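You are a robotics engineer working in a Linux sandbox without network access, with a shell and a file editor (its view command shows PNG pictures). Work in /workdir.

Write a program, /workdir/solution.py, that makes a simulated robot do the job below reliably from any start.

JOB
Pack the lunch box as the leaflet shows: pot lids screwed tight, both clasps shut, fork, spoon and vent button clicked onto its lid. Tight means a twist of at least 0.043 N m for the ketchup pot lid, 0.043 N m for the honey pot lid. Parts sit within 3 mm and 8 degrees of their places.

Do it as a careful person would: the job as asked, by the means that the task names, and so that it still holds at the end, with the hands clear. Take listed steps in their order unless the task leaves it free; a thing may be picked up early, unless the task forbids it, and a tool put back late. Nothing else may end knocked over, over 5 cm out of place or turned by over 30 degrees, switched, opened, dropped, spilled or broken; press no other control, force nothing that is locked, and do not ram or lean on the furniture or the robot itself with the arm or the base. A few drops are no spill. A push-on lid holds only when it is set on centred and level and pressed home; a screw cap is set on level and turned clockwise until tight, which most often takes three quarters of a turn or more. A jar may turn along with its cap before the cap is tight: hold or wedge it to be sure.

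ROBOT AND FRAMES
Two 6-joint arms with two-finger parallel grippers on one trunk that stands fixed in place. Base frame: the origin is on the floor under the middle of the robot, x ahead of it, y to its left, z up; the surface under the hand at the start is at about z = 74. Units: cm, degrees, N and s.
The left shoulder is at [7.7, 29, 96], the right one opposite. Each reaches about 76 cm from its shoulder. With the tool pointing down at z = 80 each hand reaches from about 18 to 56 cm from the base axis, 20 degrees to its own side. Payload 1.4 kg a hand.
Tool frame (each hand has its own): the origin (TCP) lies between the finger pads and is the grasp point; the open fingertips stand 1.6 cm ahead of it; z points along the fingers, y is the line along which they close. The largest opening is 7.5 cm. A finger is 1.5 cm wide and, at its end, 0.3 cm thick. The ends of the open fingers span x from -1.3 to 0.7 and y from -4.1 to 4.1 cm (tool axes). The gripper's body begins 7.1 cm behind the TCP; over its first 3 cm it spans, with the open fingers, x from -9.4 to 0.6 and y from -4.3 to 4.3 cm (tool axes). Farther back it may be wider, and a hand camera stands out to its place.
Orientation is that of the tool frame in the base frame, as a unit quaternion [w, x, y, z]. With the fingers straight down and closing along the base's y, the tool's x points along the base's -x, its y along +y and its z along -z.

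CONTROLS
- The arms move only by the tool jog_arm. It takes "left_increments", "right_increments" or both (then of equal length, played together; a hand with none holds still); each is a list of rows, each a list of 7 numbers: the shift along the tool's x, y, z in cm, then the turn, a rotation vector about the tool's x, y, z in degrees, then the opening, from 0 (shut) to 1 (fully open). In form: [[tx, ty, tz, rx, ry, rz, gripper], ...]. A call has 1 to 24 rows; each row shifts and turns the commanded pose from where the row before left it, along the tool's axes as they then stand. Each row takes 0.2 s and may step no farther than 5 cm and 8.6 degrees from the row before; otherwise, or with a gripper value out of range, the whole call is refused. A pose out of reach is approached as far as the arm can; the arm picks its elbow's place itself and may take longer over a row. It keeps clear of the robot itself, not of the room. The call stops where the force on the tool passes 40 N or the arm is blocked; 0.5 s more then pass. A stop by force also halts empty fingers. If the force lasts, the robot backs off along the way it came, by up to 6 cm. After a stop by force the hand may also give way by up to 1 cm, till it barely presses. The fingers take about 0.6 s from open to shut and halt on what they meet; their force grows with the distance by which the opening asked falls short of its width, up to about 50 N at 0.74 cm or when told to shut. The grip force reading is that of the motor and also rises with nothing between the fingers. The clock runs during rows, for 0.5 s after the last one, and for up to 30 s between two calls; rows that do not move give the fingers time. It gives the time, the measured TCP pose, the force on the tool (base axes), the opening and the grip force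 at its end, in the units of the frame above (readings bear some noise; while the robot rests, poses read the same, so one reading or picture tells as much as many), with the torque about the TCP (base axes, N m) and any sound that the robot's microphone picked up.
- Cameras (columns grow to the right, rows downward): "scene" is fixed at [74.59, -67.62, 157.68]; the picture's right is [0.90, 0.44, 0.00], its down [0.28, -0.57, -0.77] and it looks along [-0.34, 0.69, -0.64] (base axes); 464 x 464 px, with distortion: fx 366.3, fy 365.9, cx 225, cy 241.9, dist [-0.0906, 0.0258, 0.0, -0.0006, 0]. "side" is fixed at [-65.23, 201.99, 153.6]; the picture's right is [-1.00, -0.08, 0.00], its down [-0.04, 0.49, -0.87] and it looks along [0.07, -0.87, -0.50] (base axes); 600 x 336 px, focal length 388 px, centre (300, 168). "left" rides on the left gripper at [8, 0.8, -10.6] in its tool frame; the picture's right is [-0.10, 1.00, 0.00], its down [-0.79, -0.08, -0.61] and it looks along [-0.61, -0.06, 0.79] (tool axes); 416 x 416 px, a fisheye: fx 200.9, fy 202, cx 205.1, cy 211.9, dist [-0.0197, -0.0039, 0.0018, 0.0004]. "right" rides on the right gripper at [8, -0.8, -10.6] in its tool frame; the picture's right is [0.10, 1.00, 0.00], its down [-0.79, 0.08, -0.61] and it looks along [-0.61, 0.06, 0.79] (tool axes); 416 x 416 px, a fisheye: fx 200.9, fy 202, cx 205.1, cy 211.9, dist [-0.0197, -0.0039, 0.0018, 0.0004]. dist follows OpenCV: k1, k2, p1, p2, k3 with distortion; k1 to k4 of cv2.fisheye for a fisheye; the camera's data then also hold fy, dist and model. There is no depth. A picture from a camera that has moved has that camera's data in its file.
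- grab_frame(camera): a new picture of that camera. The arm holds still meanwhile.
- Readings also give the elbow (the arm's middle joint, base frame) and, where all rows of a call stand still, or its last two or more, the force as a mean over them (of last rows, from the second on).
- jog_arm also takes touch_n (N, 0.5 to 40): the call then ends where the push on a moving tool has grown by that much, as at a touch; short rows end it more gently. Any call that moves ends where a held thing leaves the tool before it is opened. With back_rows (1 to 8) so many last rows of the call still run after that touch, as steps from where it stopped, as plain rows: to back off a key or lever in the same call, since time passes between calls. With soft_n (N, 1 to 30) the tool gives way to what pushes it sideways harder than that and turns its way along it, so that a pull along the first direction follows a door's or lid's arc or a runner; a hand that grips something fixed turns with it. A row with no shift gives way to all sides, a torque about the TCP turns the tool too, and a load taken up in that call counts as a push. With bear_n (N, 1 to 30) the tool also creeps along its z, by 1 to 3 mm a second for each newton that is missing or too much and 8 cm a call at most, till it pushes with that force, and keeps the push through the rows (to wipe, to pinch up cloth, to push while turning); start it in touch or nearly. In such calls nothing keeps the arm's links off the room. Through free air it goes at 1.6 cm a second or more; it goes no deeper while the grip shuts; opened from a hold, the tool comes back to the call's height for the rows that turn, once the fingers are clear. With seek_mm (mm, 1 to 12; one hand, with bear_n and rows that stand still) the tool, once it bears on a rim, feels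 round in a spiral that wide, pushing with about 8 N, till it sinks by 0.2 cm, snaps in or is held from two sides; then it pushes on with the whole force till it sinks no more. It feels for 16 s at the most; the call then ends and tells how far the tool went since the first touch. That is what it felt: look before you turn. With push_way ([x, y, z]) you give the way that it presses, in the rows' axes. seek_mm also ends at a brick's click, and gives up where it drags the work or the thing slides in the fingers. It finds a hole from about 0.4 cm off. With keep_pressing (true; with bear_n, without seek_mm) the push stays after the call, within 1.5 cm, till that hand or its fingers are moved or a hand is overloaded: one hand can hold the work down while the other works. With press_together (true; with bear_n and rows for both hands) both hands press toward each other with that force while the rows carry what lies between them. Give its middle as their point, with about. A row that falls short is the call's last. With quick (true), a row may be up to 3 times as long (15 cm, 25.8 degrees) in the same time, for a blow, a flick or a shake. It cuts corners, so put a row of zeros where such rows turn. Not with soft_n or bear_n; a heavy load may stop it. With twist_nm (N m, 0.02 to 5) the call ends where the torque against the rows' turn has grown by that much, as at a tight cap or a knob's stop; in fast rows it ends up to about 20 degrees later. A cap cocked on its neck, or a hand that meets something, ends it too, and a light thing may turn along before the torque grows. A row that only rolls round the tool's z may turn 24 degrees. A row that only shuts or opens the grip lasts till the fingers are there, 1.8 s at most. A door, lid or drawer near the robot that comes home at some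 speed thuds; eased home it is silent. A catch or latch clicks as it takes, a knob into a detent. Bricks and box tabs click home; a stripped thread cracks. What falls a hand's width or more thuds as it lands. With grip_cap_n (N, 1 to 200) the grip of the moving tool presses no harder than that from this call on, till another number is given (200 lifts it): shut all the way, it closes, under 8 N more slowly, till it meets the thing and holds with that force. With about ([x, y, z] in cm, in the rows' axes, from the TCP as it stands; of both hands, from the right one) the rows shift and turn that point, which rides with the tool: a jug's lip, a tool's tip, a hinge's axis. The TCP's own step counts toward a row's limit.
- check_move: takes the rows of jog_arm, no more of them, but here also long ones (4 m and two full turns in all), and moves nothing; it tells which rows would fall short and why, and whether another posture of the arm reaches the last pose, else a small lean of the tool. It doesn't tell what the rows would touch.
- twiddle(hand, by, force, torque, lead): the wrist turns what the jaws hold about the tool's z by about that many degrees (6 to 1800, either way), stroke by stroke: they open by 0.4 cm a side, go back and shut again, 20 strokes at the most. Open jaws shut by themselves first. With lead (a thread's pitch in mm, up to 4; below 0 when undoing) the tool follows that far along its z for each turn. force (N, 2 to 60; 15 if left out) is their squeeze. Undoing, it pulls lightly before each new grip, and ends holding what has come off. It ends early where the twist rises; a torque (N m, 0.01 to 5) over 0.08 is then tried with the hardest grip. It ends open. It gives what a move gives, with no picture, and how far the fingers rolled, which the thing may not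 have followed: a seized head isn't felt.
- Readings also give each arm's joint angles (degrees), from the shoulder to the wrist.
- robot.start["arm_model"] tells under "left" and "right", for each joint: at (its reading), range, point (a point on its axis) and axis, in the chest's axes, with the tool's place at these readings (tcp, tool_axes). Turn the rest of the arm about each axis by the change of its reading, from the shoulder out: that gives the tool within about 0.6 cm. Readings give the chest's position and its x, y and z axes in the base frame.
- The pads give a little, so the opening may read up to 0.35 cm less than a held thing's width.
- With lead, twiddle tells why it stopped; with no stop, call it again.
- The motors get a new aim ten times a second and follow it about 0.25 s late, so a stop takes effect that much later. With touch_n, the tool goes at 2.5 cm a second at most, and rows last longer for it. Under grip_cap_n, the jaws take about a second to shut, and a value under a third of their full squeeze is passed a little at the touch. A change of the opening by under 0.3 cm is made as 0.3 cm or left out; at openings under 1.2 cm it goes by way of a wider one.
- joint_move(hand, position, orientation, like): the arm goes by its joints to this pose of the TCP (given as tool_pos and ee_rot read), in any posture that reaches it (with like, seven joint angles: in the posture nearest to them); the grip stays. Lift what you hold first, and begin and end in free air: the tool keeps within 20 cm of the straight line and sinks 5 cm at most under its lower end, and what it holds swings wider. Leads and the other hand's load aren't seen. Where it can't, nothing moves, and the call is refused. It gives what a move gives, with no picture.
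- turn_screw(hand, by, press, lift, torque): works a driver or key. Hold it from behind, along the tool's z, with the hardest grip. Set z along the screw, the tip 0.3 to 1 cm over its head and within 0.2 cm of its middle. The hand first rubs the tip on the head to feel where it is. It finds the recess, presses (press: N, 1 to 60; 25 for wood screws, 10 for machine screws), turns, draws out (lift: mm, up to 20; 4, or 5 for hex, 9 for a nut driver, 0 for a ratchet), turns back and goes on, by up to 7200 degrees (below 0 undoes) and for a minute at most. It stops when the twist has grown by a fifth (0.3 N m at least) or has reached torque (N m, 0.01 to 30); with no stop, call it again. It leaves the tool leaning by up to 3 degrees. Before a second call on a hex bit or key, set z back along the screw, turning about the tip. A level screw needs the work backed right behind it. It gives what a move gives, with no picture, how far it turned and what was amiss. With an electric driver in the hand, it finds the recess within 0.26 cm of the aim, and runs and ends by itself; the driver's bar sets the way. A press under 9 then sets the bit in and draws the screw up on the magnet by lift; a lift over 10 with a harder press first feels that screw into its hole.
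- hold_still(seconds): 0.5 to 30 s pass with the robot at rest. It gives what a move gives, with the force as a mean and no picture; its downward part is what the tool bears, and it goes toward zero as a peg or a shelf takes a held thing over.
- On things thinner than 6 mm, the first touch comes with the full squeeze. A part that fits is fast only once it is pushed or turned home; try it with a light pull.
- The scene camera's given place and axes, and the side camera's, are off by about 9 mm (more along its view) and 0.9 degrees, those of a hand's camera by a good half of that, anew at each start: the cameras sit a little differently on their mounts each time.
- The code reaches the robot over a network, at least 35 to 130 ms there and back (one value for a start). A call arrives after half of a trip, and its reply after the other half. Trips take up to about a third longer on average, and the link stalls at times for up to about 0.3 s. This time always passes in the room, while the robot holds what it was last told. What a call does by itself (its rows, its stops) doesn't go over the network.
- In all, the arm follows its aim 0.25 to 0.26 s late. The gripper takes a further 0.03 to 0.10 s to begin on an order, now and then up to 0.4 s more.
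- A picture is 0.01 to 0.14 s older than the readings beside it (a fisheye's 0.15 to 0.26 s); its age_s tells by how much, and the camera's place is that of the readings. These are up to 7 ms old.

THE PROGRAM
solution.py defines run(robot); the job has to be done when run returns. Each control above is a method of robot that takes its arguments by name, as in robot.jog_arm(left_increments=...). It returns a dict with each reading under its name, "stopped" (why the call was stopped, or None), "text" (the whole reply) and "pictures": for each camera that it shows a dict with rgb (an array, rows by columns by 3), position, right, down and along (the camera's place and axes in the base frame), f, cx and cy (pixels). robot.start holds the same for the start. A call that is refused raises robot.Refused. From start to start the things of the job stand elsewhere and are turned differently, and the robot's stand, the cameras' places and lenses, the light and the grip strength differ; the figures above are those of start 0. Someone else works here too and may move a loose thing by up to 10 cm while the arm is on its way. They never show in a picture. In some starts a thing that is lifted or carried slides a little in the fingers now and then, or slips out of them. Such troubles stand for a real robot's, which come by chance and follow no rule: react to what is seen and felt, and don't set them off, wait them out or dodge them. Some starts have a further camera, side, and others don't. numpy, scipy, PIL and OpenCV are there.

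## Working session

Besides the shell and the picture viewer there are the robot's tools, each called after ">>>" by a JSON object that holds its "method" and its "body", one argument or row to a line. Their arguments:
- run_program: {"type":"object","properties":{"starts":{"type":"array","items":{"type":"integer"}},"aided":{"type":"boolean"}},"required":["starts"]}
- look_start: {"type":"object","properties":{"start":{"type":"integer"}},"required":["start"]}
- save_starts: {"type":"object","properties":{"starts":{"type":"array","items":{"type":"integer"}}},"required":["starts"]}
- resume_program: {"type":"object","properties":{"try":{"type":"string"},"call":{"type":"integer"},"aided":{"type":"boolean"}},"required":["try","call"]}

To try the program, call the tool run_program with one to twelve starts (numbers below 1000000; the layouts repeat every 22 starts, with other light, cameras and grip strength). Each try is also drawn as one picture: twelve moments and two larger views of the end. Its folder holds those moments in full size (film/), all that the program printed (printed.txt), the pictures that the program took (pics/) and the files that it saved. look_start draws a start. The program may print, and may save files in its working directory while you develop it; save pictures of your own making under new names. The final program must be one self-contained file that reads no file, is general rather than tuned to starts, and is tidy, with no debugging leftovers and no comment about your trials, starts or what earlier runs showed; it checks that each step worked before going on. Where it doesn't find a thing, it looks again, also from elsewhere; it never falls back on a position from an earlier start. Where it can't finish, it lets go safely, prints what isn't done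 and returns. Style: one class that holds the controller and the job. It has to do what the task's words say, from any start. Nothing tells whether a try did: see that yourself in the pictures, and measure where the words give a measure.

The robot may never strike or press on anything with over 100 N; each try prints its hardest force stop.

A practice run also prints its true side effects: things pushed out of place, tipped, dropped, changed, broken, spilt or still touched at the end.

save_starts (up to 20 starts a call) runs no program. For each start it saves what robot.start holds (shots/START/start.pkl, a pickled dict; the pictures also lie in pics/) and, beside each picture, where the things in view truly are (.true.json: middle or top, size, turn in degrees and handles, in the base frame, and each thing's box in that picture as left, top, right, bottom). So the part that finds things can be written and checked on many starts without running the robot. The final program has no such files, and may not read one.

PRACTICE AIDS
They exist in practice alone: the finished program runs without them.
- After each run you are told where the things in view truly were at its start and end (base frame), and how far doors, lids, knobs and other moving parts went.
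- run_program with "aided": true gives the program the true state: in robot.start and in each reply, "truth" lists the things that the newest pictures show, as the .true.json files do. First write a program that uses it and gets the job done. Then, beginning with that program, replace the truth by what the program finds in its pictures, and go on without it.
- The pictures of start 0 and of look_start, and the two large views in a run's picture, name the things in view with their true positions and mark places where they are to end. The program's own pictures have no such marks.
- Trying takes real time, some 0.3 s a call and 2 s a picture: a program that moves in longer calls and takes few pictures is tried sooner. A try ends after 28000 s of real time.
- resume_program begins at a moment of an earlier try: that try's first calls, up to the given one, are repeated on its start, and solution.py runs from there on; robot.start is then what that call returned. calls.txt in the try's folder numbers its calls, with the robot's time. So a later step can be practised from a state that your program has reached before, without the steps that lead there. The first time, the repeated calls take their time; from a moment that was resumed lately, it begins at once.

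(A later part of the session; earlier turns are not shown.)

```bash
cd /workdir && cp -r src src_ctx15_start
cat src/d_control.py src/j_handle.py
```

```text
class LunchPacker:
    """Drives both arms by what their cameras show, and packs the box step by step."""

    def __init__(self, robot):
        self.robot = robot
        self.arms = [Record(hand=hand, slots=slice(30 * i, 30 * i + 30), mount=nominal_mount(hand), q=None,
                            way=np.zeros(6), play=JOINT_PLAY.copy(), moves=0, opening=WIDEST, held=None,
                            gains=np.ones(3), home=True)
                     for i, hand in enumerate(SIDE)]
        self.state = np.r_[ERRORS_MEAN.ravel(), ERRORS_MEAN.ravel()]
        self.doubt = np.diag(np.r_[ERRORS_SPREAD.ravel(), ERRORS_SPREAD.ravel(), np.ones(6)] ** 2)
        self.box, self.parts, self.mat = thing("box", None), [], None
        self.clicks, self.clasps, self.lid_on = 0, {1: CLASP_OPEN, -1: CLASP_OPEN}, []
        self.steps, self.doubtful, self.station, self.surveys, self.sweeps = list(STEPS), [], None, 0, 0
        self.read(robot.start)
        for arm in self.arms:
            arm.aim = arm.q.copy()

    # ------------------------------------------------------------ moving

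    def read(self, reply):
        self.reply = reply
        self.clicks += reply["text"].lower().count("click")
        for arm in self.arms:
            w, *xyz = reply[arm.hand + "_ee_rot"]
            T = pose(reply[arm.hand + "_tool_pos"], Rotation.from_quat([*xyz, w]).as_matrix())
            q = np.delete(reply[arm.hand + "_joint angles"], 2)
            J = jacobian(arm.hand, q) / READING_NOISE[:, None]
            q += np.linalg.solve(J.T @ J + np.eye(6) / 0.035 ** 2, J.T @ (gap(T, forward(arm.hand, q)) / READING_NOISE))
            if arm.q is not None:
                arm.way = np.clip(arm.way + (q - arm.q) / 0.2, -1, 1)
            arm.q, arm.width = q, reply[arm.hand + "_width"]
            arm.force = np.array(reply.get(arm.hand + "_mean force", reply[arm.hand + "_wrist_force"]))

    def errors(self, arm):
        return self.state[arm.slots].reshape(5, 6)

    def tool(self, arm):
        """The true pose of the tool, as far as it is known."""
        return true_tool(arm.hand, arm.q, arm.way, self.errors(arm))

    def joints(self, arm, T, margin=0.0):
        """The joint readings for a true tool pose; None where it is out of reach."""
        q = true_joints(arm.hand, T, self.errors(arm))
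        return q if q is not None and allowed(q, margin) else None

    @staticmethod
    def rows(arm, aims):
        """The rows that take the arm's command through these joint angles."""
        rows = []
        for aim in np.clip(np.reshape(aims, (-1, 6)), JOINT_LOW - 3, JOINT_HIGH + 1):
            step = gap(forward(arm.hand, aim), forward(arm.hand, arm.aim))
            count = int(max(norm(step[:3]) / 4.6, norm(step[3:]) / 8.0)) + 1
            poses = [forward(arm.hand, q) for q in np.linspace(arm.aim, aim, count + 1)]
            rows += map(increment, poses, poses[1:])
            arm.aim = aim
        return rows

    def send(self, *moves, rest=2, alarms=4, **options):
        """Plays (arm, joint aims) pairs together; tells whether the robot stopped early.

        Where the robot reports that the held thing has left, the fingers are shut anew to feel whether it has.
        """
        plans = [(arm, self.rows(arm, aims)) for arm, aims in moves]
        count = max(len(rows) for _, rows in plans) + rest
        for first in range(0, count, 24):
            self.read(self.robot.jog_arm(**options, **{
                arm.hand + "_increments": [row + [float(np.clip(arm.opening / WIDEST, 0, 1))]
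                                           for row in (rows + [[0.0] * 6] * count)[first:min(first + 24, count)]]
                for arm, rows in plans}))
            stopped = self.reply["stopped"] or "out of reach" in self.reply["text"]
            for arm, aims in moves:
                if stopped:
                    arm.aim, arm.moves = arm.q.copy(), 0
                if arm.held and not arm.opening and arm.width < arm.held.narrowest:
                    self.lose(arm)
                if "left the tool" in str(stopped) and alarms:
                    self.send((arm, []), rest=5, alarms=0)
                    ahead = aims[np.argmin(norm(np.subtract(aims, arm.q))):] if len(aims) else []
                    return self.send((arm, ahead), rest=rest, alarms=alarms - 1, **options)
            if stopped:
                return True
        return False

    def too_near(self, arm, poses):
        """Whether the robot would hold the hand back from its body or its other arm on the way through these true poses."""
        poses = [forward(arm.hand, arm.aim)] + [forward(arm.hand, rough_joints(arm.hand, T, self.errors(arm))) for T in poses]
        rows = [row + [arm.opening / WIDEST] for row in map(increment, poses, poses[1:])]
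        answer = self.robot.check_move(**{arm.hand + "_increments": rows})["text"]
        return "robot's body" in answer or "other arm" in answer

    def lose(self, arm):
        part, arm.held = arm.held, None
        if part is not self.box:
            part.T = self.tool(arm) @ part.in_hand
        raise LookupError(f"the {part.name} has slipped out of the fingers")

    def led(self, arm, path):
        """Joint aims that run ahead of the path by what the joints' friction holds back."""
        aims, last, lead = [], arm.q, np.clip(arm.aim - arm.q, -arm.play, arm.play)
        slack, way = self.errors(arm)[2], arm.way
        for q in path:
            change = q - slack * way - last
            moves = np.abs(change) > 0.08
            way = np.where(moves, np.sign(change), way)
            lead = np.where(moves, way * arm.play, lead)
            last = np.where(moves, q - slack * way, last)
            aims.append(last + lead)
        arm.expected = last
        return aims

    def line(self, arm, start, end, pace):
        """Joint angles along a straight line of the tool, easing off at both ends."""
        first, last = (true_joints(arm.hand, T, self.errors(arm)) for T in (start, end))
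        if last is None:
            raise RuntimeError("a place is out of reach")
        first = arm.q if first is None else first
        speeds = np.full(6, min(3 * pace, 7))
        speeds[2] = min(speeds[2], 0.13 * (min(first[2], last[2]) - 12))  # a straight elbow is hard to steer
        count = int(max(norm(end[:3, 3] - start[:3, 3]) / pace, np.abs((last - first) / speeds).max())) + 1
        count += count // 3
        path = []
        for k in range(1, count + 1):
            part = k / count - 0.25 * np.sin(2 * np.pi * k / count) / np.pi
            blend = first + (last - first) * part
            T = true_tool(arm.hand, blend, 0, self.errors(arm))
            T[:3, 3] = start[:3, 3] + (end[:3, 3] - start[:3, 3]) * part
            q = self.joints(arm, T)
            path.append(blend if q is None else q)
        return path

    def route(self, arm, poses, pace):
        path, start = [], self.tool(arm)
        for end in poses:
            path += self.line(arm, start, end, pace)
            start = end
        return arm, self.led(arm, path)

    def go(self, arm, *poses, pace=3.0, **options):
        """Moves the tool through true poses, `pace` cm to a row."""
        return self.send(self.route(arm, poses, pace), **options)

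    def glide(self, arm, *poses, pace=4.5):
        """Moves through free air, and learns from where the arm comes to rest how it trails its command."""
        start = arm.q.copy()
        if self.go(arm, *poses, pace=pace, rest=2 if self.joints(arm, poses[-1])[2] > 50 else 4):
            self.send((arm, []), rest=5)
            if self.go(arm, *poses[-2:], pace=1.5) and norm(gap(self.tool(arm), poses[-1])[:3]) > 2:
                raise LookupError("something is in the hand's way")
        miss = np.clip(arm.q - arm.expected, -1.5, 1.5)
        arm.moves += 1
        arm.aim = arm.aim + miss / min(arm.moves, 6)
        if arm.moves > 3:
            far = np.abs(arm.q - start) > 3
            arm.play = np.clip(arm.play - 0.1 * miss * arm.way * far, 0.5 * JOINT_PLAY, 1.8 * JOINT_PLAY)

    def back_off(self, arm, height):
        """Lifts the tool after it has borne on something, which leaves it unknown how the arm trails its command."""
        T = self.within_reach(arm, moved(self.tool(arm), height * Z))
        for _ in range(3):
            arm.moves = 0
            self.glide(arm, T, pace=0.7)
            if abs(self.above(arm, T, TIP * Z)) < 0.3:
                return

    def nudge(self, arm, change):
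        """Turns joints by small angles, taking up their friction; the others are eased so that they stay put."""
        start, way, lead = arm.q.copy(), np.sign(change), arm.aim - arm.q
        ahead = np.maximum(0.85 * np.abs(change), 0.1) + np.clip(lead * way, 0.5 * arm.play, 2.5 * arm.play + 0.5)
        self.send((arm, [arm.q + np.where(way, way * ahead, np.clip(lead, -0.4 * arm.play, 0.4 * arm.play))]), rest=1)
        went = np.sign(arm.q - start) * (np.abs(arm.q - start) > 0.15)  # such joints stand just behind their aims
        arm.aim = arm.aim + 0.4 * np.abs(went) * (arm.q + went * arm.play - arm.aim)

    def shortfall(self, arm, goal, point):
        """How the shoulder and the wrist have to turn to bring a point of the tool where the goal has it."""
        tool = self.tool(arm)
        J = shifted_origin(tool[:3, :3] @ point) @ jacobian(arm.hand, arm.q)
        miss = gap(goal @ pose(point), tool @ pose(point))
        change = np.zeros(6)
        change[[1, 3, 4, 5]] = np.linalg.solve(J[np.ix_([0, 1, 2, 5], [1, 3, 4, 5])], miss[[0, 1, 2, 5]])
        return change, J

    def poise(self, arm, goal, point, tolerance, height=0.45, by=()):
        """Stands the tool just over its goal, so that the shoulder alone can bring it down there.

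        A single joint keeps to its arc whatever the friction does, and the wrist trims most finely.
        """
        q = self.joints(arm, goal)
        if q is None:
            raise RuntimeError("a place is out of reach")
        q[1] += height / jacobian(arm.hand, q)[2, 1]
        self.go(arm, *by, true_tool(arm.hand, q, 0, self.errors(arm)), pace=1.3, rest=1)
        self.trim(arm, goal, point, tolerance)

    def trim(self, arm, goal, point, tolerance):
        for count in range(10):
            change, J = self.shortfall(arm, goal, point)
            change[:3] = 0
            change[np.abs(change) * (norm(J[:3].T) + 0.12 * np.abs(J[5])) < tolerance] = 0
            if count and not change.any():
                break
            self.nudge(arm, change)

    def sink(self, arm, goal, point, tries=2, give=np.inf):
        """Brings the tool down by the shoulder, until the joints beyond it give way by that many degrees;
        tells how far over the goal it stays."""
        start = arm.q.copy()
        for _ in range(tries):
            change, J = self.shortfall(arm, goal, point)
            if -0.2 < -change[1] * J[2, 1] < 0.07 or np.abs(arm.q - start)[2:5].max() > give:
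                break
            self.nudge(arm, change * (0, 1, 0, 0, 0, 0))
        return self.above(arm, goal, point)

    def above(self, arm, goal, point):
        return (carry(self.tool(arm), point) - carry(goal, point))[2]

    @staticmethod
    def strain(arm, q, force, point):
        """How far the aims have to lie beyond joint angles q to push with a force at a point of the tool."""
        J = shifted_origin(forward(arm.hand, q)[:3, :3] @ point) @ jacobian(arm.hand, q)
        return np.degrees(J[:3].T @ force) / 100 / STIFFNESS

    def bearing(self, arm, q, force, point):
        """The joint aims with which the arm, standing at q, pushes so in spite of its friction."""
        extra = self.strain(arm, q, force, point)
        return q + extra + np.clip(extra, -arm.play, arm.play)

    def grip(self, arm, opening, rest=2, **options):
        """Eases the joints and moves the fingers."""
        arm.opening = opening
        return self.send((arm, [arm.q]), rest=rest, **options)

    def clutch(self, arm, part):
        """Shuts the fingers on a part, as gently as it needs, and waits until they bear on it and it gives no more.

        The soft parts get time enough in one call, for fingers that are started anew at the touch overshoot.
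        """
        squeeze = KINDS[part.name].squeeze
        for _ in range(4):
            before = arm.width
            self.grip(arm, 0, 4 if squeeze > 10 else 14, grip_cap_n=squeeze)
            if squeeze < 2 or self.reply[arm.hand + "_grasp_force"] > 0.35 * squeeze and (squeeze > 10 or arm.width > before - 0.08):
                return
    # ------------------------------------------------------------ handling the parts

    def among(self, view, part):
        """The view with all that may hide the part as its blockers."""
        near = self.where(part)[:3, 3] if part is not view.arm.held else view.tool[:3, 3]
        blockers = own_body(view)
        for name, T in self.things(part, view.arm.held):
            away = beside(name, carry(inv(T), near))
            if name == "box":
                blockers += [(body, T) for body in BOX_WALLS + BOX_RIBS + self.box_bodies()[1:]]
            elif away < 12 and not (name.endswith("cup") and away < 0):
                blockers += [(body, T) for body in KINDS[name].bodies]
        return Record(**{**vars(view), "blockers": blockers})

    def lowest(self, arm, T):
        points = gripper_points(0.0)
        if arm.held:
            points = np.concatenate([points, carry(arm.held.in_hand, sole(arm.held.name))])
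        return carry(T, points)[:, 2].min()

    def travel(self, arm, T):
        """Takes the tool to T, no higher than it must to clear what lies on the way."""
        here = self.tool(arm)
        way = np.linspace(here[:3, 3], T[:3, 3], 16)
        width = 7 + (KINDS[arm.held.name].size[0] / 2 if arm.held else 0)
        top = max([MAT] + [place[2, 3] + KINDS[name].size[2] for name, place in self.things(arm.held)
                           if beside(name, carry(inv(place), way)).min() < width])
        rises = [top + 2.0 - self.lowest(arm, end) for end in (here, T)]
        poses = [self.within_reach(arm, moved(end, rise * Z)) for end, rise in zip((here, T), rises) if rise > 0.4]
        self.glide(arm, *poses, self.within_reach(arm, T), pace=3.0 if arm.held else 4.5)

    def look_from(self, arm, T):
        """A picture from pose T, or from as much farther ahead as the camera needs to see past the robot's body."""
        T = moved(T, max(ROBOT_FRONT - carry(T, CAMERA_AT)[0], 0) * X)
        if norm(gap(T, self.tool(arm))) > 0.5:
            self.travel(arm, T)
        return self.look(arm)

    def locate(self, part, view):
        """Finds a lying part anew from close by."""
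        if part.packed is not None:
            return self.confirm(part, view)
        if spacing(part.name, part.T, [("box", self.box.T)]) < 8:
            self.sight_box(view)
        views = [self.among(view, part)]
        found = self.fit_lying(part.name, part.T, views, (16, 12, 8, 5, 3))
        if found.support < 0.8:
            found = max([found] + [self.fit_lying(part.name, moved(part.T, rot(angle * Z) @ X), views, (10, 7, 5, 3))
                                   for angle in range(0, 360, 60)], key=rating)
        self.note("locate", part.name, gap(found.T, part.T), lean(found.T), found.support, found.miss, view=view, part=(part.name, found.T))
        if found.support < 0.5:
            raise LookupError(f"the {part.name} is not where it was")
        part.T = found.T

    def inspect(self, part, *views):
        """Finds anew how a part lies in or on the box, if it shows clearly; its height and lean show only in two views."""
        sights = []
        for view in views:
            self.seen = self.seen_box(view)
            into_box, view = inv(self.seen), self.among(view, part)
            view.T, view.blockers = into_box @ view.T, [(body, into_box @ T) for body, T in view.blockers]
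            sights.append((view, KINDS[part.name].bodies))
        spread = (0.5, 0.5, 0.3, 3, 3, 5) if len(views) > 1 else (0.5, 0.5, 0.06, 0.5, 0.5, 5)
        found = fit(sights, part.packed, spread, (10, 7, 5, 3, 2, 2), bloom=BLOOM)
        for view in views: self.note("inspect", part.name, gap(found.T, part.packed), found.support, found.miss, view.support, view=view, part=(part.name, self.box.T @ found.T))
        if found.support > 0.35:
            part.packed = found.T
        return found.support

    def confirm(self, part, *views):
        """Inspects a part that has to be in its place by now."""
        support = self.inspect(part, *views)
        if support <= 0.35:
            part.T, part.packed = self.where(part), None
            raise LookupError(f"the {part.name} is not in its place")
        return support

    def seen_box(self, view):
        """The box's pose as seen from a view, looking farther and farther from where it stood."""
        before = self.doubt.copy()
        for shift in (1.2, 11, 0):
            box = self.sight_box(view)
            if box is not None:
                return box
            self.note("nobox", view.support, view=view)
            self.loosen_box(shift, 3 + shift)
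        self.doubt = before
        raise LookupError("the box is not where it was")

    def measure(self, arm, view, slide, twist=1.5):
        """Finds how the held part sits in the fingers: about as it did, or else where it has slid to."""
        part, view = arm.held, self.among(view, arm.held)
        before, pads, long = view.tool @ part.in_hand, view.tool @ pose(Z), KINDS[part.name].period > 0
        axes = shifted_origin(before[:3, 3] - pads[:3, 3]) @ np.kron(np.eye(2), view.tool[:3, :3])
        leeway = np.array([slide, 0.05 * twist, slide, twist, slide * (40 if long else 8), twist])
        spread, sights = axes @ np.diag(leeway ** 2) @ axes.T, [(view, squashed(part.name, arm.width))]

        def best(starts, spread, reaches):
            return max((fit(sights, start, spread, reaches, before, BLOOM) for start in starts), key=rating)
        tilts = (0, 6, -6) if long and slide > 0.1 else (0,)
        found = best([pads @ pose(turn=tilt * Y) @ inv(pads) @ before for tilt in tilts], spread,
                     (16, 12, 8, 5, 3, 2, 2) if twist > 2 else (8, 5, 3, 2, 2))
        change = gap(found.T, before)
        plain = norm(change[:3]) > 0.2 + slide or found.support < 0.45
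        if plain or found.support < 0.8 or np.abs(np.linalg.solve(axes, change) / leeway).max() > 1.8:
            slid = best([moved(before, -drop * Z) for drop in (0, 0.6, 1.2)],
                        spread + np.diag(np.square([0.1, 0.1, 0.6, 3, 3, 1])), (12, 8, 5, 3, 2, 2))
            self.note("slid?", gap(inv(view.tool) @ slid.T, part.in_hand), rating(slid), rating(found))
            found = slid if rating(slid) > rating(found) + (-0.03 if plain else 0.1) else found
        self.note("measure", part.name, gap(inv(view.tool) @ found.T, part.in_hand), found.support, found.miss,
                  view=view, part=(part.name, found.T))
        if found.support < 0.33:
            raise LookupError(f"the {part.name} does not sit well in the fingers")
        part.in_hand = inv(view.tool) @ found.T

    def permitted(self, part, plan):
        """Whether the robot lets the hand take a part as planned; notes it if not."""
        goal = self.where(part) @ holds(part.name).tools[plan.grip, plan.take]
        if berth(goal) < 4 and self.too_near(plan.arm, [moved(goal, HOVER * Z), goal, moved(goal, (-0.6, 0, -0.2))]):
            self.note("refused", part.name, berth(goal))
            part.refused.append((plan.side, plan.grip, plan.take))
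            return False
        return True

    def allowed_plan(self, part, putting):
        """The easiest plan whose hold the robot allows."""
        for _ in range(80):
            plan = self.plan(part, putting)
            if plan.cost == np.inf:
                break
            if self.permitted(part, plan):
                return plan
        raise RuntimeError(f"the {part.name} is out of reach")

    def approach(self, part, putting):
        """Plans how to take a part and looks at it from over there, until plan and picture agree."""
        ways = holds(part.name)
        for _ in range(4):
            plan, before = self.allowed_plan(part, putting), self.where(part)
            self.note("PLAN", part.name, plan.arm.hand, plan.cost, 180 - lean(ways.grips[plan.grip]), plan.room)
            self.use(plan.arm)
            least = 0.8 if part.packed is None else 0  # the fingers' backs may edge a loose neighbour aside
            plan.arm.opening = min(ways.spans[plan.grip] + max(0.2 + 1.1 * plan.room, least), WIDEST)
            view = self.look_from(plan.arm, moved(before @ ways.tools[plan.grip, plan.take], HOVER * Z))
            if part is self.box:
                self.seen_box(view)
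            else:
                self.locate(part, view)
            effort, room = self.taking(part)
            if norm(gap(self.where(part), before)[:3]) < 2 and room[plan.grip, plan.take] > 0.5 * plan.room \
                    and effort[plan.side, plan.grip, plan.take] < np.inf and self.permitted(part, plan):
                break
        return plan

    def pick(self, part, putting):
        """Takes a part in the way that best suits where it is to go; gives the plan."""
        kind, ways, plan = KINDS[part.name], holds(part.name), self.approach(part, putting)
        arm, T = plan.arm, self.where(part)
        T, grip = T @ ways.turns[plan.take], ways.grips[plan.grip]
        goal = T @ grip
        above = moved(goal, max(kind.size[2] - kind.tips + 0.7, 2) * Z)
        across = [moved(goal, HOVER * Z)] if norm(gap(goal, self.tool(arm))[:2]) > 2 else []
        self.poise(arm, goal, TIP * Z, 0.15, 0.35, by=across + [above])
        if self.sink(arm, moved(goal, 0.05 * Z), TIP * Z) > 0.3 and self.sink(arm, goal, TIP * Z, 3) > 0.45:
            part.refused.append((plan.side, plan.grip, plan.take))
            raise LookupError(f"the fingers do not get down beside the {part.name}")
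        self.note("down", gap(self.tool(arm), goal))
        if kind.squeeze < 2 and part.packed is None and arm.opening < ways.spans[plan.grip] + 1.2:
            self.grip(arm, ways.spans[plan.grip] + 1.5)  # the fingers shut most gently after a run-up
        self.clutch(arm, part)
        self.note("picked", gap(self.tool(arm), goal), arm.width, self.reply[arm.hand + "_grasp_force"])
        span = ways.spans[plan.grip]
        if not max(0.7 * kind.width - 0.3, 0.12) < arm.width < span + 0.7 or self.reply[arm.hand + "_grasp_force"] < 0.35:
            raise LookupError(f"the fingers missed the {part.name}")
        part.in_hand = nudged(inv(grip), gap(inv(self.tool(arm)) @ T, inv(grip)) * (1, 0, 1, 0, 1, 0))
        if ways.skews[plan.grip]:  # the fingers turn it toward square as they close
            turn = ways.skews[plan.grip] * (1 - ramp(arm.width, kind.width, span))
            pivot = pose(carry(grip, TIP * Z))
            part.in_hand = part.in_hand @ pivot @ pose(turn=turn * Z) @ inv(pivot)
        width = min(arm.width, kind.width)
        part.T, part.packed, part.fault, part.refused, arm.held = T, None, np.inf, [], part
        part.narrowest = max(0.45 * width, width - 0.7)
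        return plan

    def lift(self, arm, height=4.0):
        self.go(arm, self.within_reach(arm, moved(self.tool(arm), height * Z)), pace=1.8, rest=0)

    def sighted(self, arm, place, slide):
        """The tool pose that brings the held part to a place in the box, by a new picture of both."""
        view = self.look(arm)
        self.seen = self.seen_box(view)
        self.measure(arm, view, slide)
        return self.seen @ place @ inv(arm.held.in_hand)

    def astray(self, arm, place):
        """How far the held part is from a place in the box."""
        return gap(inv(self.seen) @ self.tool(arm) @ arm.held.in_hand, place)

    def push(self, arm, forces, point, q=None):
        """Pushes down with these forces in turn, one to a row."""
        q = arm.q.copy() if q is None else q
        return self.send((arm, [self.bearing(arm, q, -force * Z, point) for force in forces]), rest=0)

    def release(self, arm, room):
        """Opens the fingers as far as there is room."""
        part = arm.held
        part.T, arm.held = self.tool(arm) @ part.in_hand, None
        self.grip(arm, max(KINDS[part.name].width + 0.25 + min(room, 1.0), arm.width + 0.38, 1.25))

    def rise(self, arm, height):
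        """Draws the fingers out along their length, and then up until their tips are at a height."""
        if arm.opening > arm.width + 0.3:  # their backs bear on something, which would come along
            self.grip(arm, arm.width - 0.2)
        out = self.within_reach(arm, self.tool(arm) @ pose(-1.8 * Z))
        self.go(arm, out, self.within_reach(arm, moved(out, max(height - self.lowest(arm, out), 0.5) * Z)), pace=1.5,
                grip_cap_n=200)

    def set_aside(self, part, spot):
        plan = self.pick(part, spot.effort)
        self.lift(plan.arm)
        self.set_down(plan.arm, spot.T @ holds(part.name).turns[plan.put], 1.5 if holds(part.name).square[plan.grip] else 6)
        self.locate(part, self.look_from(plan.arm, self.tool(plan.arm)))

    def set_down(self, arm, T, twist=0.0):
        """Stands the held part at T; given how far it may be twisted in the fingers, looks at it first."""
        part = arm.held
        self.travel(arm, moved(T @ inv(part.in_hand), 2.5 * Z))
        if twist:
            self.measure(arm, self.look(arm), 0.15, twist)
        goal = T @ inv(part.in_hand)
        self.poise(arm, goal, part.in_hand[:3, 3], 0.3 if twist else 0.05, 0.3)
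        self.sink(arm, moved(goal, -0.1 * Z), part.in_hand[:3, 3])
        self.release(arm, 1.0)
        self.rise(arm, MAT + 5)
```

```bash
cd /workdir && cat src/c_parts.py src/i_plan.py | head -c 29500
```

```text
# ---------------------------------------------------------------- the gripper

CAMERA_AT = np.array([8.0, 0.8, -10.6])
MOUNT_SPREAD = np.array([0.4, 0.4, 0.5, 0.3, 0.3, 0.3])
POSE_NOISE = np.array([0.04, 0.04, 0.04, 0.12, 0.12, 0.12])
WIDEST, TIP = 7.5, 1.6
FINGER_TIP = [(0.65, 0, TIP), (0.65, 0.27, TIP), (-0.38, 0, TIP), (-0.38, 0.15, TIP)]
FINGER_KINK = [(0.65, 0, -1.04), (0.65, 0.72, -1.04), (-1.2, 0, 0.93), (-1.2, 0.15, 0.93)]
FINGER_ROOT = [(0.65, 0.28, -5), (0.65, 2.34, -5), (-6.35, 0.28, -5), (-6.35, 0.5, -5)]
FINGER_BASE = [(x, y, z) for x in (0.9, -8) for y in (0.2, 3.1) for z in (-4.7, -7)]
HAND_BALLS = np.array([(7.9, 0, -11.9, 1.9), (-3.2, 0, -5.85, 6.3), (-6.6, 0, -7.4, 6.2), (-2, 0, -0.3, 4.2),
                       (-2.6, 0, -20.2, 4.7)])  # middles and radii
PALM = solid(slab((10.4, 9.4, 10), (-4.2, 0, -11.3)), alike="dark")


def nominal_mount(hand):
    """The hand camera's pose in the tool frame, as built."""
    s = SIDE[hand]
    return pose(CAMERA_AT * (1, s, 1), rot((90 + 5.6 * s) * Z) @ rot(-37.75 * X))


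@lru_cache(maxsize=200)
def gripper(width):
    parts = ((FINGER_TIP + FINGER_KINK, "dark"), (FINGER_KINK + FINGER_ROOT, "dark"), (FINGER_BASE, None))
    return [solid((np.array(points) + (0, width / 2 + 0.01, 0)) * (1, s, 1), colour, "dark")
            for s in (1, -1) for points, colour in parts] + [PALM]


@lru_cache(maxsize=200)
def gripper_points(width):
    """Points on the fingers' backs, the hand's body and its camera."""
    z = np.linspace(TIP, -5, 15)
    thickness, back = np.interp(z, (-5, -1.04, TIP), (2.34, 0.72, 0.27)), np.interp(z, (-5, 0.93, TIP), (-7.2, -1.2, -0.38))
    finger = np.concatenate([np.c_[x, side * thickness, z] for side, count in ((1, 5), (0, 2))
                             for x in np.linspace(back, 0.65, count)] + [np.array(FINGER_BASE) * (1, 0.8, 1)])
    finger += (0, width / 2, 0)
    body = [(x, y, -7.1) for x in np.linspace(-9.4, 0.6, 5) for y in np.linspace(-4.5, 4.5, 5)]
    camera = [(x, y, z) for x, z in ((6, -10), (8, -9.3), (10.8, -10.2)) for y in (-2.5, 0, 2.5)]
    return np.concatenate([finger, finger * (1, -1, 1), body, camera])


def pinching(point, axes):
    """The tool pose whose fingertips close on a point, the lowest of them level with it."""
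    low = (np.array(FINGER_TIP + FINGER_KINK) @ axes.T)[:, 2].min()
    middle = axes @ (-0.1, 0, 1.1)
    return pose(np.subtract(point, (*middle[:2], low)), axes)


# ---------------------------------------------------------------- the lunch box and its parts
# Each part's origin lies under its middle and its x runs lengthwise; the box's x points to the rings.

TABLE, MAT, MAT_SIZE = 74.0, 74.8, np.array([73.6, 34.1])
FLOOR, RIB_TOP = 0.4, 4.3  # the latter over the floor
HINGE, CLASP_OPEN, CLASP_SHUT = np.array([12.15, 0, 3.94]), -6.0, 90.0
LID_TOP = 1.1


def block(colour, size, corner=0.0, edge=0.0, at=(0, 0, 0), alike=None):
    return solid(slab(size, np.add(at, size[2] / 2 * Z), corner, edge), colour, alike)


def disc(colour, radius, height, edge, at=(0, 0, 0), alike=None, stretch=1.0):
    rim = [(radius - edge * (1 - np.cos(a)), edge * (1 - np.sin(a))) for a in np.radians([0, 45, 90])]
    return solid(lathe(rim + [(r, height - z) for r, z in rim], at, stretch), colour, alike)


def pot(colour, alike=None):
    return [disc(colour, 2.02, 2.75, 0.1, alike=alike), disc(colour, 1.85, 0.9, 0.1, 2.47 * Z, alike)]


def cup(colour):
    return [solid(lathe([(2.19, 0), (2.82, 2.56), (2.8, 2.6)]), colour)]


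def fork_head(start, end, half, thickness, at):
    neck = [(x, s * y, z) for x, y in ((start, 0.48), (3.2, half), (3.4, half))
            for s in (1, -1) for z in (0, thickness)]
    return [solid(np.add(neck, at), "orange")] + [
        block("orange", (end - 3.2, 0.42, thickness), at=np.add(at, (end / 2 + 1.6, k * (half - 0.21), 0)))
        for k in (-1, 0, 1)]


def clasp_frame(end, angle):
    """The frame of the clasp at one end of the box (1 or -1), raised by this angle."""
    return pose(turn=(90 - 90 * end) * Z) @ pose(HINGE, -angle * Y)


@lru_cache(maxsize=200)
def clasp(end, angle):
    return [solid(carry(clasp_frame(end, angle), slab(size, at)), "orange")
            for size, at in (((2.97, 5.92, 0.32), (1.4, 0, 0)), ((0.32, 5.92, 1.16), (2.73, 0, 0.42)))]


def prism(size, corner=0.0, at=(0, 0), wall=None):
    """An upright obstacle; with a wall's thickness it is hollow."""
    return Record(size=np.array(size), corner=corner, at=np.array([*at, 0]), wall=wall)


def kind(size, period, bodies, width, tips, squeeze, alongs=(0,), prisms=None):
    """A kind of part.  It looks the same after a turn by `period` (0 if round).  It is held over `width`
    at one of the places `alongs`, with the fingertips `tips` above its foot and a force of `squeeze` at most."""
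    corner = size[0] / 2 if period == 0 else min(size[1] / 2, 0.6)
    return Record(size=np.array(size), corner=corner, period=period, bodies=bodies, colour=bodies[0].colour, width=width,
                  tips=tips, squeeze=squeeze, alongs=alongs, prisms=prisms or [prism(size, corner)])


ROBOT_FRONT = 16.8  # of the beam that carries the arms
ROBOT_BODY = block(None, (30, 82, 6), at=(ROBOT_FRONT - 15, 0, 80.2))
BOX_SHELL = solid(np.r_[slab((23.5, 14.97, 1), 5.1 * Z, 0.87, 0.08), slab((23.19, 14.66, 2), Z, 0.87, 0.33)], "teal")
BOX_LUGS = [block(None, (0.9, 8.2, 1.0), at=(12.1 * end, 0, 3.45)) for end in (1, -1)]
BOX_WALLS = [block(None, size, at=np.multiply(at, side)) for side in (1, -1)
             for size, at in (((23.3, 0.3, 5.6), (0, 7.33, 0)), ((0.3, 14.8, 5.6), (11.6, 0, 0)))]
BOX_RIBS = [block(None, (1.15, 0.6, 4.7), at=(x, y, 0)) for x in (-3.9, 3.9) for y in (-6.9, 6.9)]
LID_BODIES = [
    block("green", (23.7, 15.2, 0.06), 1.0, at=(LID_TOP - 0.06) * Z),
    block("teal", (7.95, 1.31, 2.1), 0.3, 0.3, 0.75 * Z),
    disc("teal", 0.385, 0.72, 0.03, (-8.03, 0, LID_TOP)),
    disc("purple", 1.365, 0.02, 0.005, (3.62, -4.425, LID_TOP), stretch=1.525),
    *fork_head(1.4, 5.85, 1.1, 0.02, (0, 4.425, LID_TOP)),
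    *[block("teal", (0.76, 0.3, 0.58), 0.06, 0.06, (x, y + side, LID_TOP))
      for x in (-4.71, 0.71) for y in (-4.425, 4.425) for side in (-0.873, 0.873)]]
LID_PLATE = block("green", (23.7, 15.2, 0.6), 1.0, at=(LID_TOP - 0.6) * Z)
BUTTON_BODIES = [solid(lathe([(1.08, 1.12), (1.04, 1.25), (0.92, 1.32)]), "white"),
                 solid(lathe([(1.04, 0), (1.06, 1.2)]), "white", "shade")]
TOMATO = solid(lathe([(1.47 * np.sin(a), 1.39 * (1 - np.cos(a))) for a in np.radians(np.arange(7.5, 180, 15))]), "red")

BOX_PRISMS = [prism((23.2, 14.67, 5.6), 0.72, wall=0.3), prism((23, 14.5, FLOOR)),
              *[prism((3.4, 8.2, 4.8), at=(13.45 * end, 0)) for end in (1, -1)],
              *[prism((1.15, 0.6, 4.7), at=(x, y)) for x in (-3.9, 3.9) for y in (-6.9, 6.9)]]
LID_PRISMS = [prism((23.7, 15.2, LID_TOP), 1.0), prism((7.95, 1.31, 2.85)), prism((0.8, 0.8, 1.8), 0.4, (-8.03, 0)),
              *[prism((0.76, 2.05, 1.7), at=(x, y)) for x in (-4.71, 0.71) for y in (-4.425, 4.425)]]
CUP_PRISMS = [prism((5.2, 5.2, 2.6), 2.6, wall=0.42)]

KINDS = {
    "box": kind((29.5, 15.0, 5.6), 360, [BOX_SHELL], 0.7, 3.2, 30, (0, -7.8, 7.8), BOX_PRISMS),
    "rack": kind((10.4, 6.6, 1.7), 180, [block(None, (10.2, 6.2, 1.6))], 0, 0, 0),
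    "divider": kind((14.2, 0.4, 4.5), 180, [block("green", (14.2, 0.4, 4.5))], 0.4, 2.4, 30, (0, -2, 2)),
    "ice pack": kind((12.5, 4.2, 1.4), 180, [block("blue", (12.5, 4.15, 1.42), 0.5, 0.45)], 4.2, 0.6, 20,
                     (0, -1.5, 1.5, -3.5, 3.5)),
    "bread": kind((9.7, 3.5, 1.65), 180, [block("yellow", (9.6, 3.48, 1.65), 0.7, 0.3)], 3.5, 0.3, 1.5),
    "purple cup": kind((5.6, 5.6, 2.6), 0, cup("purple"), 5.6, 2.0, 5, prisms=CUP_PRISMS),
    "pink cup": kind((5.6, 5.6, 2.6), 0, cup("pink"), 5.6, 2.0, 5, prisms=CUP_PRISMS),
    "cheese": kind((3.4, 3.4, 2.0), 0, [disc("cream", 1.71, 2.04, 0.38, alike="yellow")], 3.35, 1.2, 1.5),
    "tomato": kind((3.0, 3.0, 2.8), 0, [TOMATO], 2.9, 1.2, 1),
    "honey pot": kind((4.1, 4.1, 3.4), 0, pot("amber", "yellow"), 4.05, 1.6, 15),
    "ketchup pot": kind((4.1, 4.1, 3.4), 0, pot("red"), 4.05, 1.6, 15),
    "honey pot lid": kind((4.3, 4.3, 1.2), 0, [disc("yellow", 2.14, 1.2, 0.08)], 4.3, 0.45, 24),
    "ketchup pot lid": kind((4.3, 4.3, 1.2), 0, [disc("red", 2.14, 1.2, 0.08)], 4.3, 0.45, 24),
    "box lid": kind((23.7, 15.2, 2.85), 360, LID_BODIES, 1.3, 1.45, 45, (0, -2, 2), LID_PRISMS),
    "vent button": kind((2.2, 2.2, 1.3), 0, BUTTON_BODIES, 2.1, 0.3, 30),
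    "spoon": kind((11.4, 2.6, 1.1), 360, [block("purple", (7.35, 1.2, 1.12), 0.25, 0.25, -2.02 * X),
                                          disc("purple", 1.31, 0.28, 0.03, (3.64, 0, 0.03), stretch=1.56)],
                  1.2, 0.25, 35, (-2.05,)),
    "fork": kind((11.4, 2.1, 1.1), 360, [block("orange", (7.35, 1.22, 1.12), 0.25, 0.25, -2.02 * X),
                                         *fork_head(1.45, 5.65, 1.04, 0.25, 0.03 * Z)], 1.2, 0.25, 35, (-2.05,))}


def squashed(name, opening):
    """A kind's bodies as they look between the fingers; those that are held gently are the ones that give."""
    part = KINDS[name]
    if part.squeeze > 10:
        return part.bodies
    share = min((opening + 0.12) / part.width, 1)
    return [solid(body.points * (1, share, 1), body.colour, body.alike) for body in part.bodies]


def thing(name, T, rating=0.0):
    """A thing on the table.  Once it has been put in the box, `packed` is its pose there and `fault` how badly
    it sits; `refused` lists the holds of it that the robot does not allow."""
    return Record(name=name, T=T, rating=rating, packed=None, fault=np.inf, puts=0, step=None, refused=[])


def step(name, at, way, turn=0, drop=0.0, care=1.0, on=None):
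    """A step of the leaflet: a part's place in the box, the way it is put there, how far over the place
    the fingers have to let go, and the part that it is centred on."""
    return Record(name=name, place=pose(at, turn * Z), way=way, drop=drop, care=care, on=on)


LID_FOOT = 5.15
STEPS = [step("divider", (-3.9, 0, FLOOR), "slot", 90, care=2),
         step("divider", (3.9, 0, FLOOR), "slot", 90, care=2),
         step("ice pack", (-7.8, 0, FLOOR), "lay", 90, drop=1.0),
         step("bread", (-7.8, 0, FLOOR + 1.42), "lay", 90, drop=0.2),
         step("bread", (-7.8, 0, FLOOR + 3.04), "lay", 90, drop=0.2),
         step("purple cup", (0, -3.6, FLOOR), "lay", drop=0.2),
         step("pink cup", (0, 3.6, FLOOR), "lay", drop=0.2),
         step("cheese", (0, -3.6, FLOOR + 0.4), "lay", drop=0.8, on="purple cup"),
         step("tomato", (0, 3.6, FLOOR + 0.4), "lay", drop=0.4, on="pink cup"),
         step("honey pot", (7.8, -3.6, FLOOR), "seat", care=1.5),
         step("ketchup pot", (7.8, 3.6, FLOOR), "seat", care=1.5),
         step("honey pot lid", (7.8, -3.6, FLOOR + 2.5), "screw", care=2, on="honey pot"),
         step("ketchup pot lid", (7.8, 3.6, FLOOR + 2.5), "screw", care=2, on="ketchup pot"),
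         step("box lid", (0, 0, LID_FOOT), "cover", care=2),
         step("vent button", (-8.03, 0, LID_FOOT + LID_TOP), "click", care=2),
         step("spoon", (0.05, -4.425, LID_FOOT + LID_TOP), "click", care=2),
         step("fork", (0.05, 4.425, LID_FOOT + LID_TOP), "click", care=2)]
TURN_STEP, HOVER, THREAD = 15, 5.0, 0.3
DITHER = 0.1 * np.array([(0, 0, 0), (0, 0, 0), (1, 1, 0), (-1, -1, 0), (1, -1, 0), (-1, 1, 0),
                         (2.5, 0, 0), (-2.5, 0, 0), (0, 2.5, 0), (0, -2.5, 0)])
PARKING, HANDING_OVER, HOPELESS = 2.5, 3.5, 100  # what one more move, or a part left out, costs in planning


@lru_cache(maxsize=None)
def holds(name):
    """The ways to hold a kind: grips (tool poses in the part's frame) with their awkwardness, the turns
    that leave the part looking the same, and the tool pose for each grip under each turn.
    Grips that are not square to the part serve only to fetch it nearer."""
    part = KINDS[name]
    frames = [(pose((along, 0, 0), flip * Z), abs(along - part.alongs[0]) / 2)
              for along in part.alongs for flip in ((0, 180) if part.period == 360 else (0,))]
    if name == "box":
        frames = [(moved(T, side * 7.33 * Y), cost) for T, cost in frames for side in (1, -1)]
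    middle = pose((part.tips + 0.3) * Z)
    slants = [(roll, skew) for skew in ((0, 30, -30) if part.period and part.size[0] < 13 else (0,))
              for roll in ((0,) if name in ("box", "divider") else (0, 13, -13))]
    grips, costs, skews, square = zip(*[
        (T @ middle @ pose(turn=skew * Z) @ pose(turn=roll * X) @ inv(middle)
         @ pinching(part.tips * Z, tool_axes(0, pitch)),
         cost + (pitch / (20 if pitch > 0 else 12)) ** 2 + abs(roll) / 4 + abs(skew) / 4, skew, roll == skew == 0)
        for roll, skew in slants for T, cost in frames
        for pitch in range(21 if skew else 0 if roll else -21, 36, 7)])
    turns = np.array([pose(turn=angle * Z) for angle in range(0, 360, part.period or TURN_STEP)])
    tools = turns @ np.array(grips)[:, None]
    spans = part.width / np.cos(np.radians(skews)) + 1.5 * np.abs(np.tan(np.radians(skews)))
    hands = np.array([gripper_points(round(span + 0.2, 1)) for span in spans])
    return Record(grips=grips, costs=np.array(costs), skews=skews, spans=spans, square=np.array(square),
                  turns=turns, tools=tools, points=carry_all(tools, hands[:, None]).astype(np.float32))


def berth(tools):
    """How far the hand stays from the space that the robot keeps free round its beam and its shoulders."""
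    ahead, across, height = np.moveaxis(carry_all(tools, HAND_BALLS[:, :3]), -1, 0)
    beam = np.stack([ahead - 16.5, np.abs(across) - 43.3, height - 85.5], -1)
    shoulder = np.stack([np.hypot(ahead - 6, np.abs(across) - 30) - 5.5, height - 103], -1)
    return (np.minimum(norm(np.maximum(beam, 0)), norm(np.maximum(shoulder, 0))) - HAND_BALLS[:, 3]).min(-1)


def own_body(view):
    """What the robot itself hides in a view."""
    return [(body, view.tool) for body in gripper(round(view.width, 1))] + [(ROBOT_BODY, np.eye(4))]


def footprint(name):
    """Points that, each widened by the kind's corner, cover its footprint."""
    half = KINDS[name].size[:2] / 2 - KINDS[name].corner
    return np.array([(x, y, 0) for x in np.linspace(-half[0], half[0], int(half[0] + 1.9))
                     for y in np.linspace(-half[1], half[1], int(half[1] + 1.9))])


def carry_all(poses, points):
    return points @ np.swapaxes(poses[..., :3, :3], -1, -2) + poses[..., None, :3, 3]


def rounded_distance(points, size, corner):
    """How far points lie outside a rounded rectangle about the origin; below zero inside it."""
    beyond = np.abs(points[..., :2]) - np.asarray(size)[:2] / 2 + corner
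    return norm(np.maximum(beyond, 0)) + np.minimum(beyond.max(-1), 0) - corner


def beside(name, points):
    """How far points in a part's own frame lie beside its footprint."""
    if name == "mat":
        return rounded_distance(points, MAT_SIZE, 1.0)
    return rounded_distance(points, KINDS[name].size, KINDS[name].corner)


@lru_cache(maxsize=None)
def sole(name):
    """Points of the face that a kind stands on."""
    grid = np.mgrid[-12:12.1:0.25, -8:8.1:0.25, :1].reshape(3, -1).T
    inside = -beside(name, grid) - {"purple cup": 0.6, "pink cup": 0.6, "tomato": 1.2}.get(name, 0.1)
    return grid[(inside >= 0) & (inside < 0.3) | (inside >= 0) & (grid % 1 == 0).all(1)]


def candidates(name, votes, angles):
    """Yields the poses at which a map shows a footprint with nothing around it, the best first."""
    half = int(norm((MAT_SIZE if name == "mat" else KINDS[name].size)[:2]) / 2 / MAP_CELL) + 7
    grid = (np.indices((2 * half + 1,) * 2).transpose(1, 2, 0) - half) * MAP_CELL
    best, headings = np.zeros(MAP_SHAPE, np.float32), np.zeros(MAP_SHAPE)
    for angle in angles:
        away = beside(name, grid @ rot(angle * Z)[:2, :2])
        inside, band = (away < 0) & (away > -2), (away > 0.2) & (away < 1.4)
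        score = cv2.filter2D(votes, -1, np.float32(inside / inside.sum() - band / band.sum()))
        headings[score > best], best = angle, np.maximum(best, score)
    while best.max() > 0.12:
        cell = np.unravel_index(np.argmax(best), MAP_SHAPE)
        yield pose((*cell_places(cell), MAT), headings[cell] * Z)
        cv2.circle(best, tuple(map(int, cell[::-1])), 10, 0, -1)


def overlaps(part, name, T):
    """Whether a thing of this kind at T would lie where the part does."""
    return min(beside(part.name, (inv(part.T) @ T)[:3, 3]), beside(name, (inv(T) @ part.T)[:3, 3])) < 0.5


def spacing(name, poses, things):
    """How far a kind's footprint stays from all the things, at one or many poses."""
    points = carry_all(poses, footprint(name))
    return np.min([beside(other, carry(inv(T), points)).min(-1) for other, T in things], 0) - KINDS[name].corner
    # ------------------------------------------------------------ planning

    def where(self, part):
        return part.T if part.packed is None else self.box.T @ part.packed

    def things(self, *but):
        """The names and poses of all known things, but for the given ones."""
        return [(part.name, self.where(part)) for part in (self.box, *self.parts)
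                if not any(part is other for other in but)]

    def room(self, name, T, things):
        """For each hold of a part at T, how far the hand stays beside all that is as high as it is."""
        points = carry(T, holds(name).points)
        room, low = np.full(points.shape[:-1], 1.5), points[..., 2] < MAT + 8.2
        points = points[low]
        beyond = self.off_mat(points) - 0.2
        least = np.where(points[:, 2] < MAT + 0.05, np.clip(beyond, 0.15, 1.5), 1.5)
        least[points[:, 2] < np.where(beyond < 0, MAT - 0.6, TABLE)] = -1
        for other, place in things:
            if beside(other, carry(inv(place), T[:3, 3])) < 14 + KINDS[name].size[0] / 3:
                local = carry(inv(place), points)
                for item in KINDS[other].prisms:
                    under = local[:, 2] < item.size[2] + 0.1
                    away = rounded_distance(local[under] - item.at, item.size, item.corner)
                    least[under] = np.minimum(least[under], np.abs(away) - item.wall / 2 if item.wall else away)
        room[low] = least
        return room.min(-1)

    def effort(self, name, poses, room=1.5, grips=slice(None)):
        """How awkward each hold of a part at one or many poses is for each arm; infinite if it cannot be.

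        The axes of the result are those of the poses, then arm, grip and turn.
        """
        tools, costs = poses[..., None, None, :, :] @ holds(name).tools[grips], []
        clear = berth(tools)
        common = 0.25 / (np.maximum(room, 0) + 0.05) - 0.16 + holds(name).costs[grips, None] / 2 \
            + (np.maximum(1.5 - clear, 0) / 1.2) ** 2
        common = np.where((np.asarray(room) > 0.1) & (clear > -1), common, np.inf)
        for arm in self.arms:
            low, high = (rough_joints(arm.hand, tools + np.outer((0, 0, lift, 0), (0, 0, 0, 1)), self.errors(arm))
                         for lift in (0, HOVER))
            cost = (np.maximum(62 - high[..., 2], 0) / 20) ** 2 + (np.maximum(np.abs(low[..., 5]) - 70, 0) / 40) ** 2 \
                + (low[..., 5] / 200) ** 2
            costs.append(np.where(allowed(low, 4) & allowed(high, 4), cost + common, np.inf))
        return np.stack(costs, -3)

    def seating(self, step, boxes, room):
        """The effort of putting a step's part in its place, for one or many poses of the box."""
        square = holds(step.name).square
        effort = np.full((*boxes.shape[:-2], 2, *room.shape), np.inf)
        effort[..., square, :] = step.care * self.effort(step.name, boxes @ moved(step.place, step.drop * Z),
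                                                         room[square], square)
        if step.way == "screw":  # the hand needs play to turn it clockwise
            return np.max([np.roll(effort, k, -1) for k in range(4)], 0)
        return effort

    def seat_room(self, step):
        packed = [(other.name, self.box.T @ other.place) for other in STEPS[:[id(s) for s in STEPS].index(id(step))]
                  if not (step.way == "screw" and other.name == step.on)]
        return self.room(step.name, self.box.T @ moved(step.place, step.drop * Z), [("box", self.box.T)] + packed)

    def taking(self, part):
        """The effort of each hold of a part where it lies, and the room that the hand has there."""
        room = self.room(part.name, self.where(part), self.things(part))
        effort = self.effort(part.name, self.where(part), room)
        for hold in part.refused:
            effort[hold] = np.inf
        return effort, room

    def plan(self, part, putting):
        """The easiest way for one arm to take a part and put it down, given the effort of the latter."""
        taking, room = self.taking(part)
        costs = taking.min(-1) + putting.min(-1)
        arm, grip = np.unravel_index(np.argmin(costs), costs.shape)
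        take, put = np.argmin(taking[arm, grip]), np.argmin(putting[arm, grip])
        return Record(cost=costs[arm, grip], arm=self.arms[arm], side=arm, grip=grip, take=take, put=put, room=room[grip, take])

    def spot(self, part, step, box, keep_clear=(), patience=np.inf):
        """A free place on the mat where a part can be set down and from which it can go into the box.

        The latter counts for no more than `patience`.
        """
        name, kind = part.name, KINDS[part.name]
        things = self.things(part) + list(keep_clear)
        taking = self.taking(part)[0].min(-1)
        seating = self.seating(step, box, self.seat_room(step)).min(-1)
        poses = np.array([pose(turn=turn * Z) for turn in range(0, kind.period or 1, 30)])
        places = np.array([pose((x, y, 0)) for x in np.arange(-35, 36, 1.25) for y in np.arange(-15, 16, 1.25)])
        poses = (self.mat @ places[:, None] @ poses).reshape(-1, 4, 4)
        base = footprint(name) * (0.65 if kind.size[0] > 11 else 1)
        poses = poses[self.off_mat(carry_all(poses, base)).max(-1) < -0.8 - min(kind.corner, 1.5)]
        space = np.minimum(spacing(name, poses, things), 4)
        poses, crowding = poses[space > 0.6], 3 / space[space > 0.6] ** 2
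        best = Record(cost=np.inf)
        if not len(poses):
            return best

        def cost(effort, grips=slice(None)):
            there, onward = ((end[:, grips] + effort.min(-1)).min((-2, -1)) for end in (taking, seating))
            return there + np.minimum(onward, patience)
        few = np.unique([np.argsort(end)[:, :4] for end in (taking, seating)])
        costs = crowding + np.concatenate([cost(self.effort(name, batch, grips=few), few)
                                           for batch in np.array_split(poses, len(poses) // 200 + 1)])
        for rank, k in enumerate(np.argsort(costs)[:100]):
            if costs[k] < best.cost - 0.2 and (rank < 25 or best.cost == np.inf):
                effort = self.effort(name, poses[k], self.room(name, poses[k], things))
                if cost(effort) + crowding[k] < best.cost:
                    best = Record(cost=cost(effort) + crowding[k], T=poses[k], effort=effort)
        return best

    def choose(self, step):
        """The part for a step, the place it has to go by if one hand cannot do it all, and the effort."""
        seating = self.seating(step, self.box.T, self.seat_room(step))
        part = min((part for part in self.named(step.name) if part.step is None or part.step is step),
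                   key=lambda part: (part.step is None, self.plan(part, seating).cost))
        cost = self.plan(part, seating).cost
        if cost > 2 * seating.min() + (3 if part.packed is None else 15):
            spot = self.spot(part, step, self.box.T)
            if spot.cost + 2 < cost:
                return part, spot, spot.cost + HANDING_OVER
        return part, None, cost

    def parking(self, goal):
        """Yields each part that is in the box's way, the long ones first, with a place for it."""
        for part in sorted(self.loose(), key=lambda part: -KINDS[part.name].size[0]):
            if self.in_the_way(part, goal[None])[0]:
                step = next(step for step in STEPS if step.name == part.name)
                yield part, self.spot(part, step, goal, self.sweep(goal), 8)

    def rehearse(self, goal):
        """The effort of the whole job with the box at this place, by going through it in thought."""
        box, parts = self.box, self.parts
        self.box, self.parts = Record(**vars(box)), [Record(**vars(part)) for part in parts]
        total = 0.0
        for part, spot in self.parking(goal):
            total += min(spot.cost, HOPELESS) + PARKING
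            part.T = getattr(spot, "T", part.T)
        self.box.T = goal
        for step in self.steps:
            part, _, cost = self.choose(step)
            total += min(cost, HOPELESS)
            part.step, part.packed = step, step.place
        self.box, self.parts = box, parts
        return total

    def sweep(self, goal):
        return [("box", between(self.box.T, goal, part)) for part in np.linspace(0, 1, 6)]

    def in_the_way(self, part, goals):
        """Whether a part is in the box's way to each of the goals."""
        shares = np.linspace(0, 1, 5)[:, None, None, None]
        poses = shares * goals + (1 - shares) * self.box.T
        space = spacing("box", poses, [(part.name, part.T)])
        return (space.min(0) < np.minimum(space[0] - 0.3, 1.0)) | (space[-1] < np.minimum(space[0] - 0.3, 1.8))

    def workplace(self):
        """Where the box is best packed: in easy reach, with few parts to be moved aside or handed over."""
        square = 90 * np.sign(heading(self.box.T))
        goals = np.array([pose((x, y, MAT), (square + turn) * Z) for x in np.arange(40, 53, 1.5)
                          for y in np.arange(-12, 13, 2) for turn in (-24, -12, 0, 12, 24)])
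        goals = goals[self.off_mat(carry_all(goals, footprint("box") * (0.8, 1, 1))).max(-1) < -1.2]
        for part in self.loose():
            if part.name in ("rack", "divider"):
                goals = goals[~self.in_the_way(part, goals)]
        goals = np.concatenate([goals, [self.box.T]])
        costs = sum(PARKING * (3 if part.name == "box lid" else 1) * self.in_the_way(part, goals) for part in self.loose())
        taking = self.taking(self.box)[0].min(-1)
        costs = costs + np.r_[(taking + self.effort("box", goals[:-1]).min(-1)).min((1, 2)) / 2 + PARKING, 0]
        waiting = [part for part in self.parts if part.packed is None or part.step is self.steps[0]]
        for step in self.steps:
            part = waiting.pop([part.name for part in waiting].index(step.name))
            taking, room = self.taking(part)[0].min(-1), self.seat_room(step)
            seating = np.concatenate([self.seating(step, batch, room).min(-1) for batch in np.array_split(goals, 6)])
            handed = min(taking.min(), 20) + seating.min((1, 2)) + HANDING_OVER * (3 if part.name == "box lid" else 1)
            costs = costs + np.minimum(np.minimum((taking + seating).min((1, 2)), handed), HOPELESS)
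        trials = []
        while len(trials) < 10 and costs.min() < min([np.inf] + [total - 12 for total, _ in trials]):
            goal = goals[np.argmin(costs)]
            trials.append((self.rehearse(goal), goal))
            self.note("workplace", goal[:2, 3], heading(goal), costs.min(), trials[-1][0])
            costs[norm((goals - goal)[:, :2, 3]) + 14 * norm((goals - goal)[:, :2, 0]) < 4] = np.inf
        return min(trials, key=lambda trial: trial[0])[1]
```

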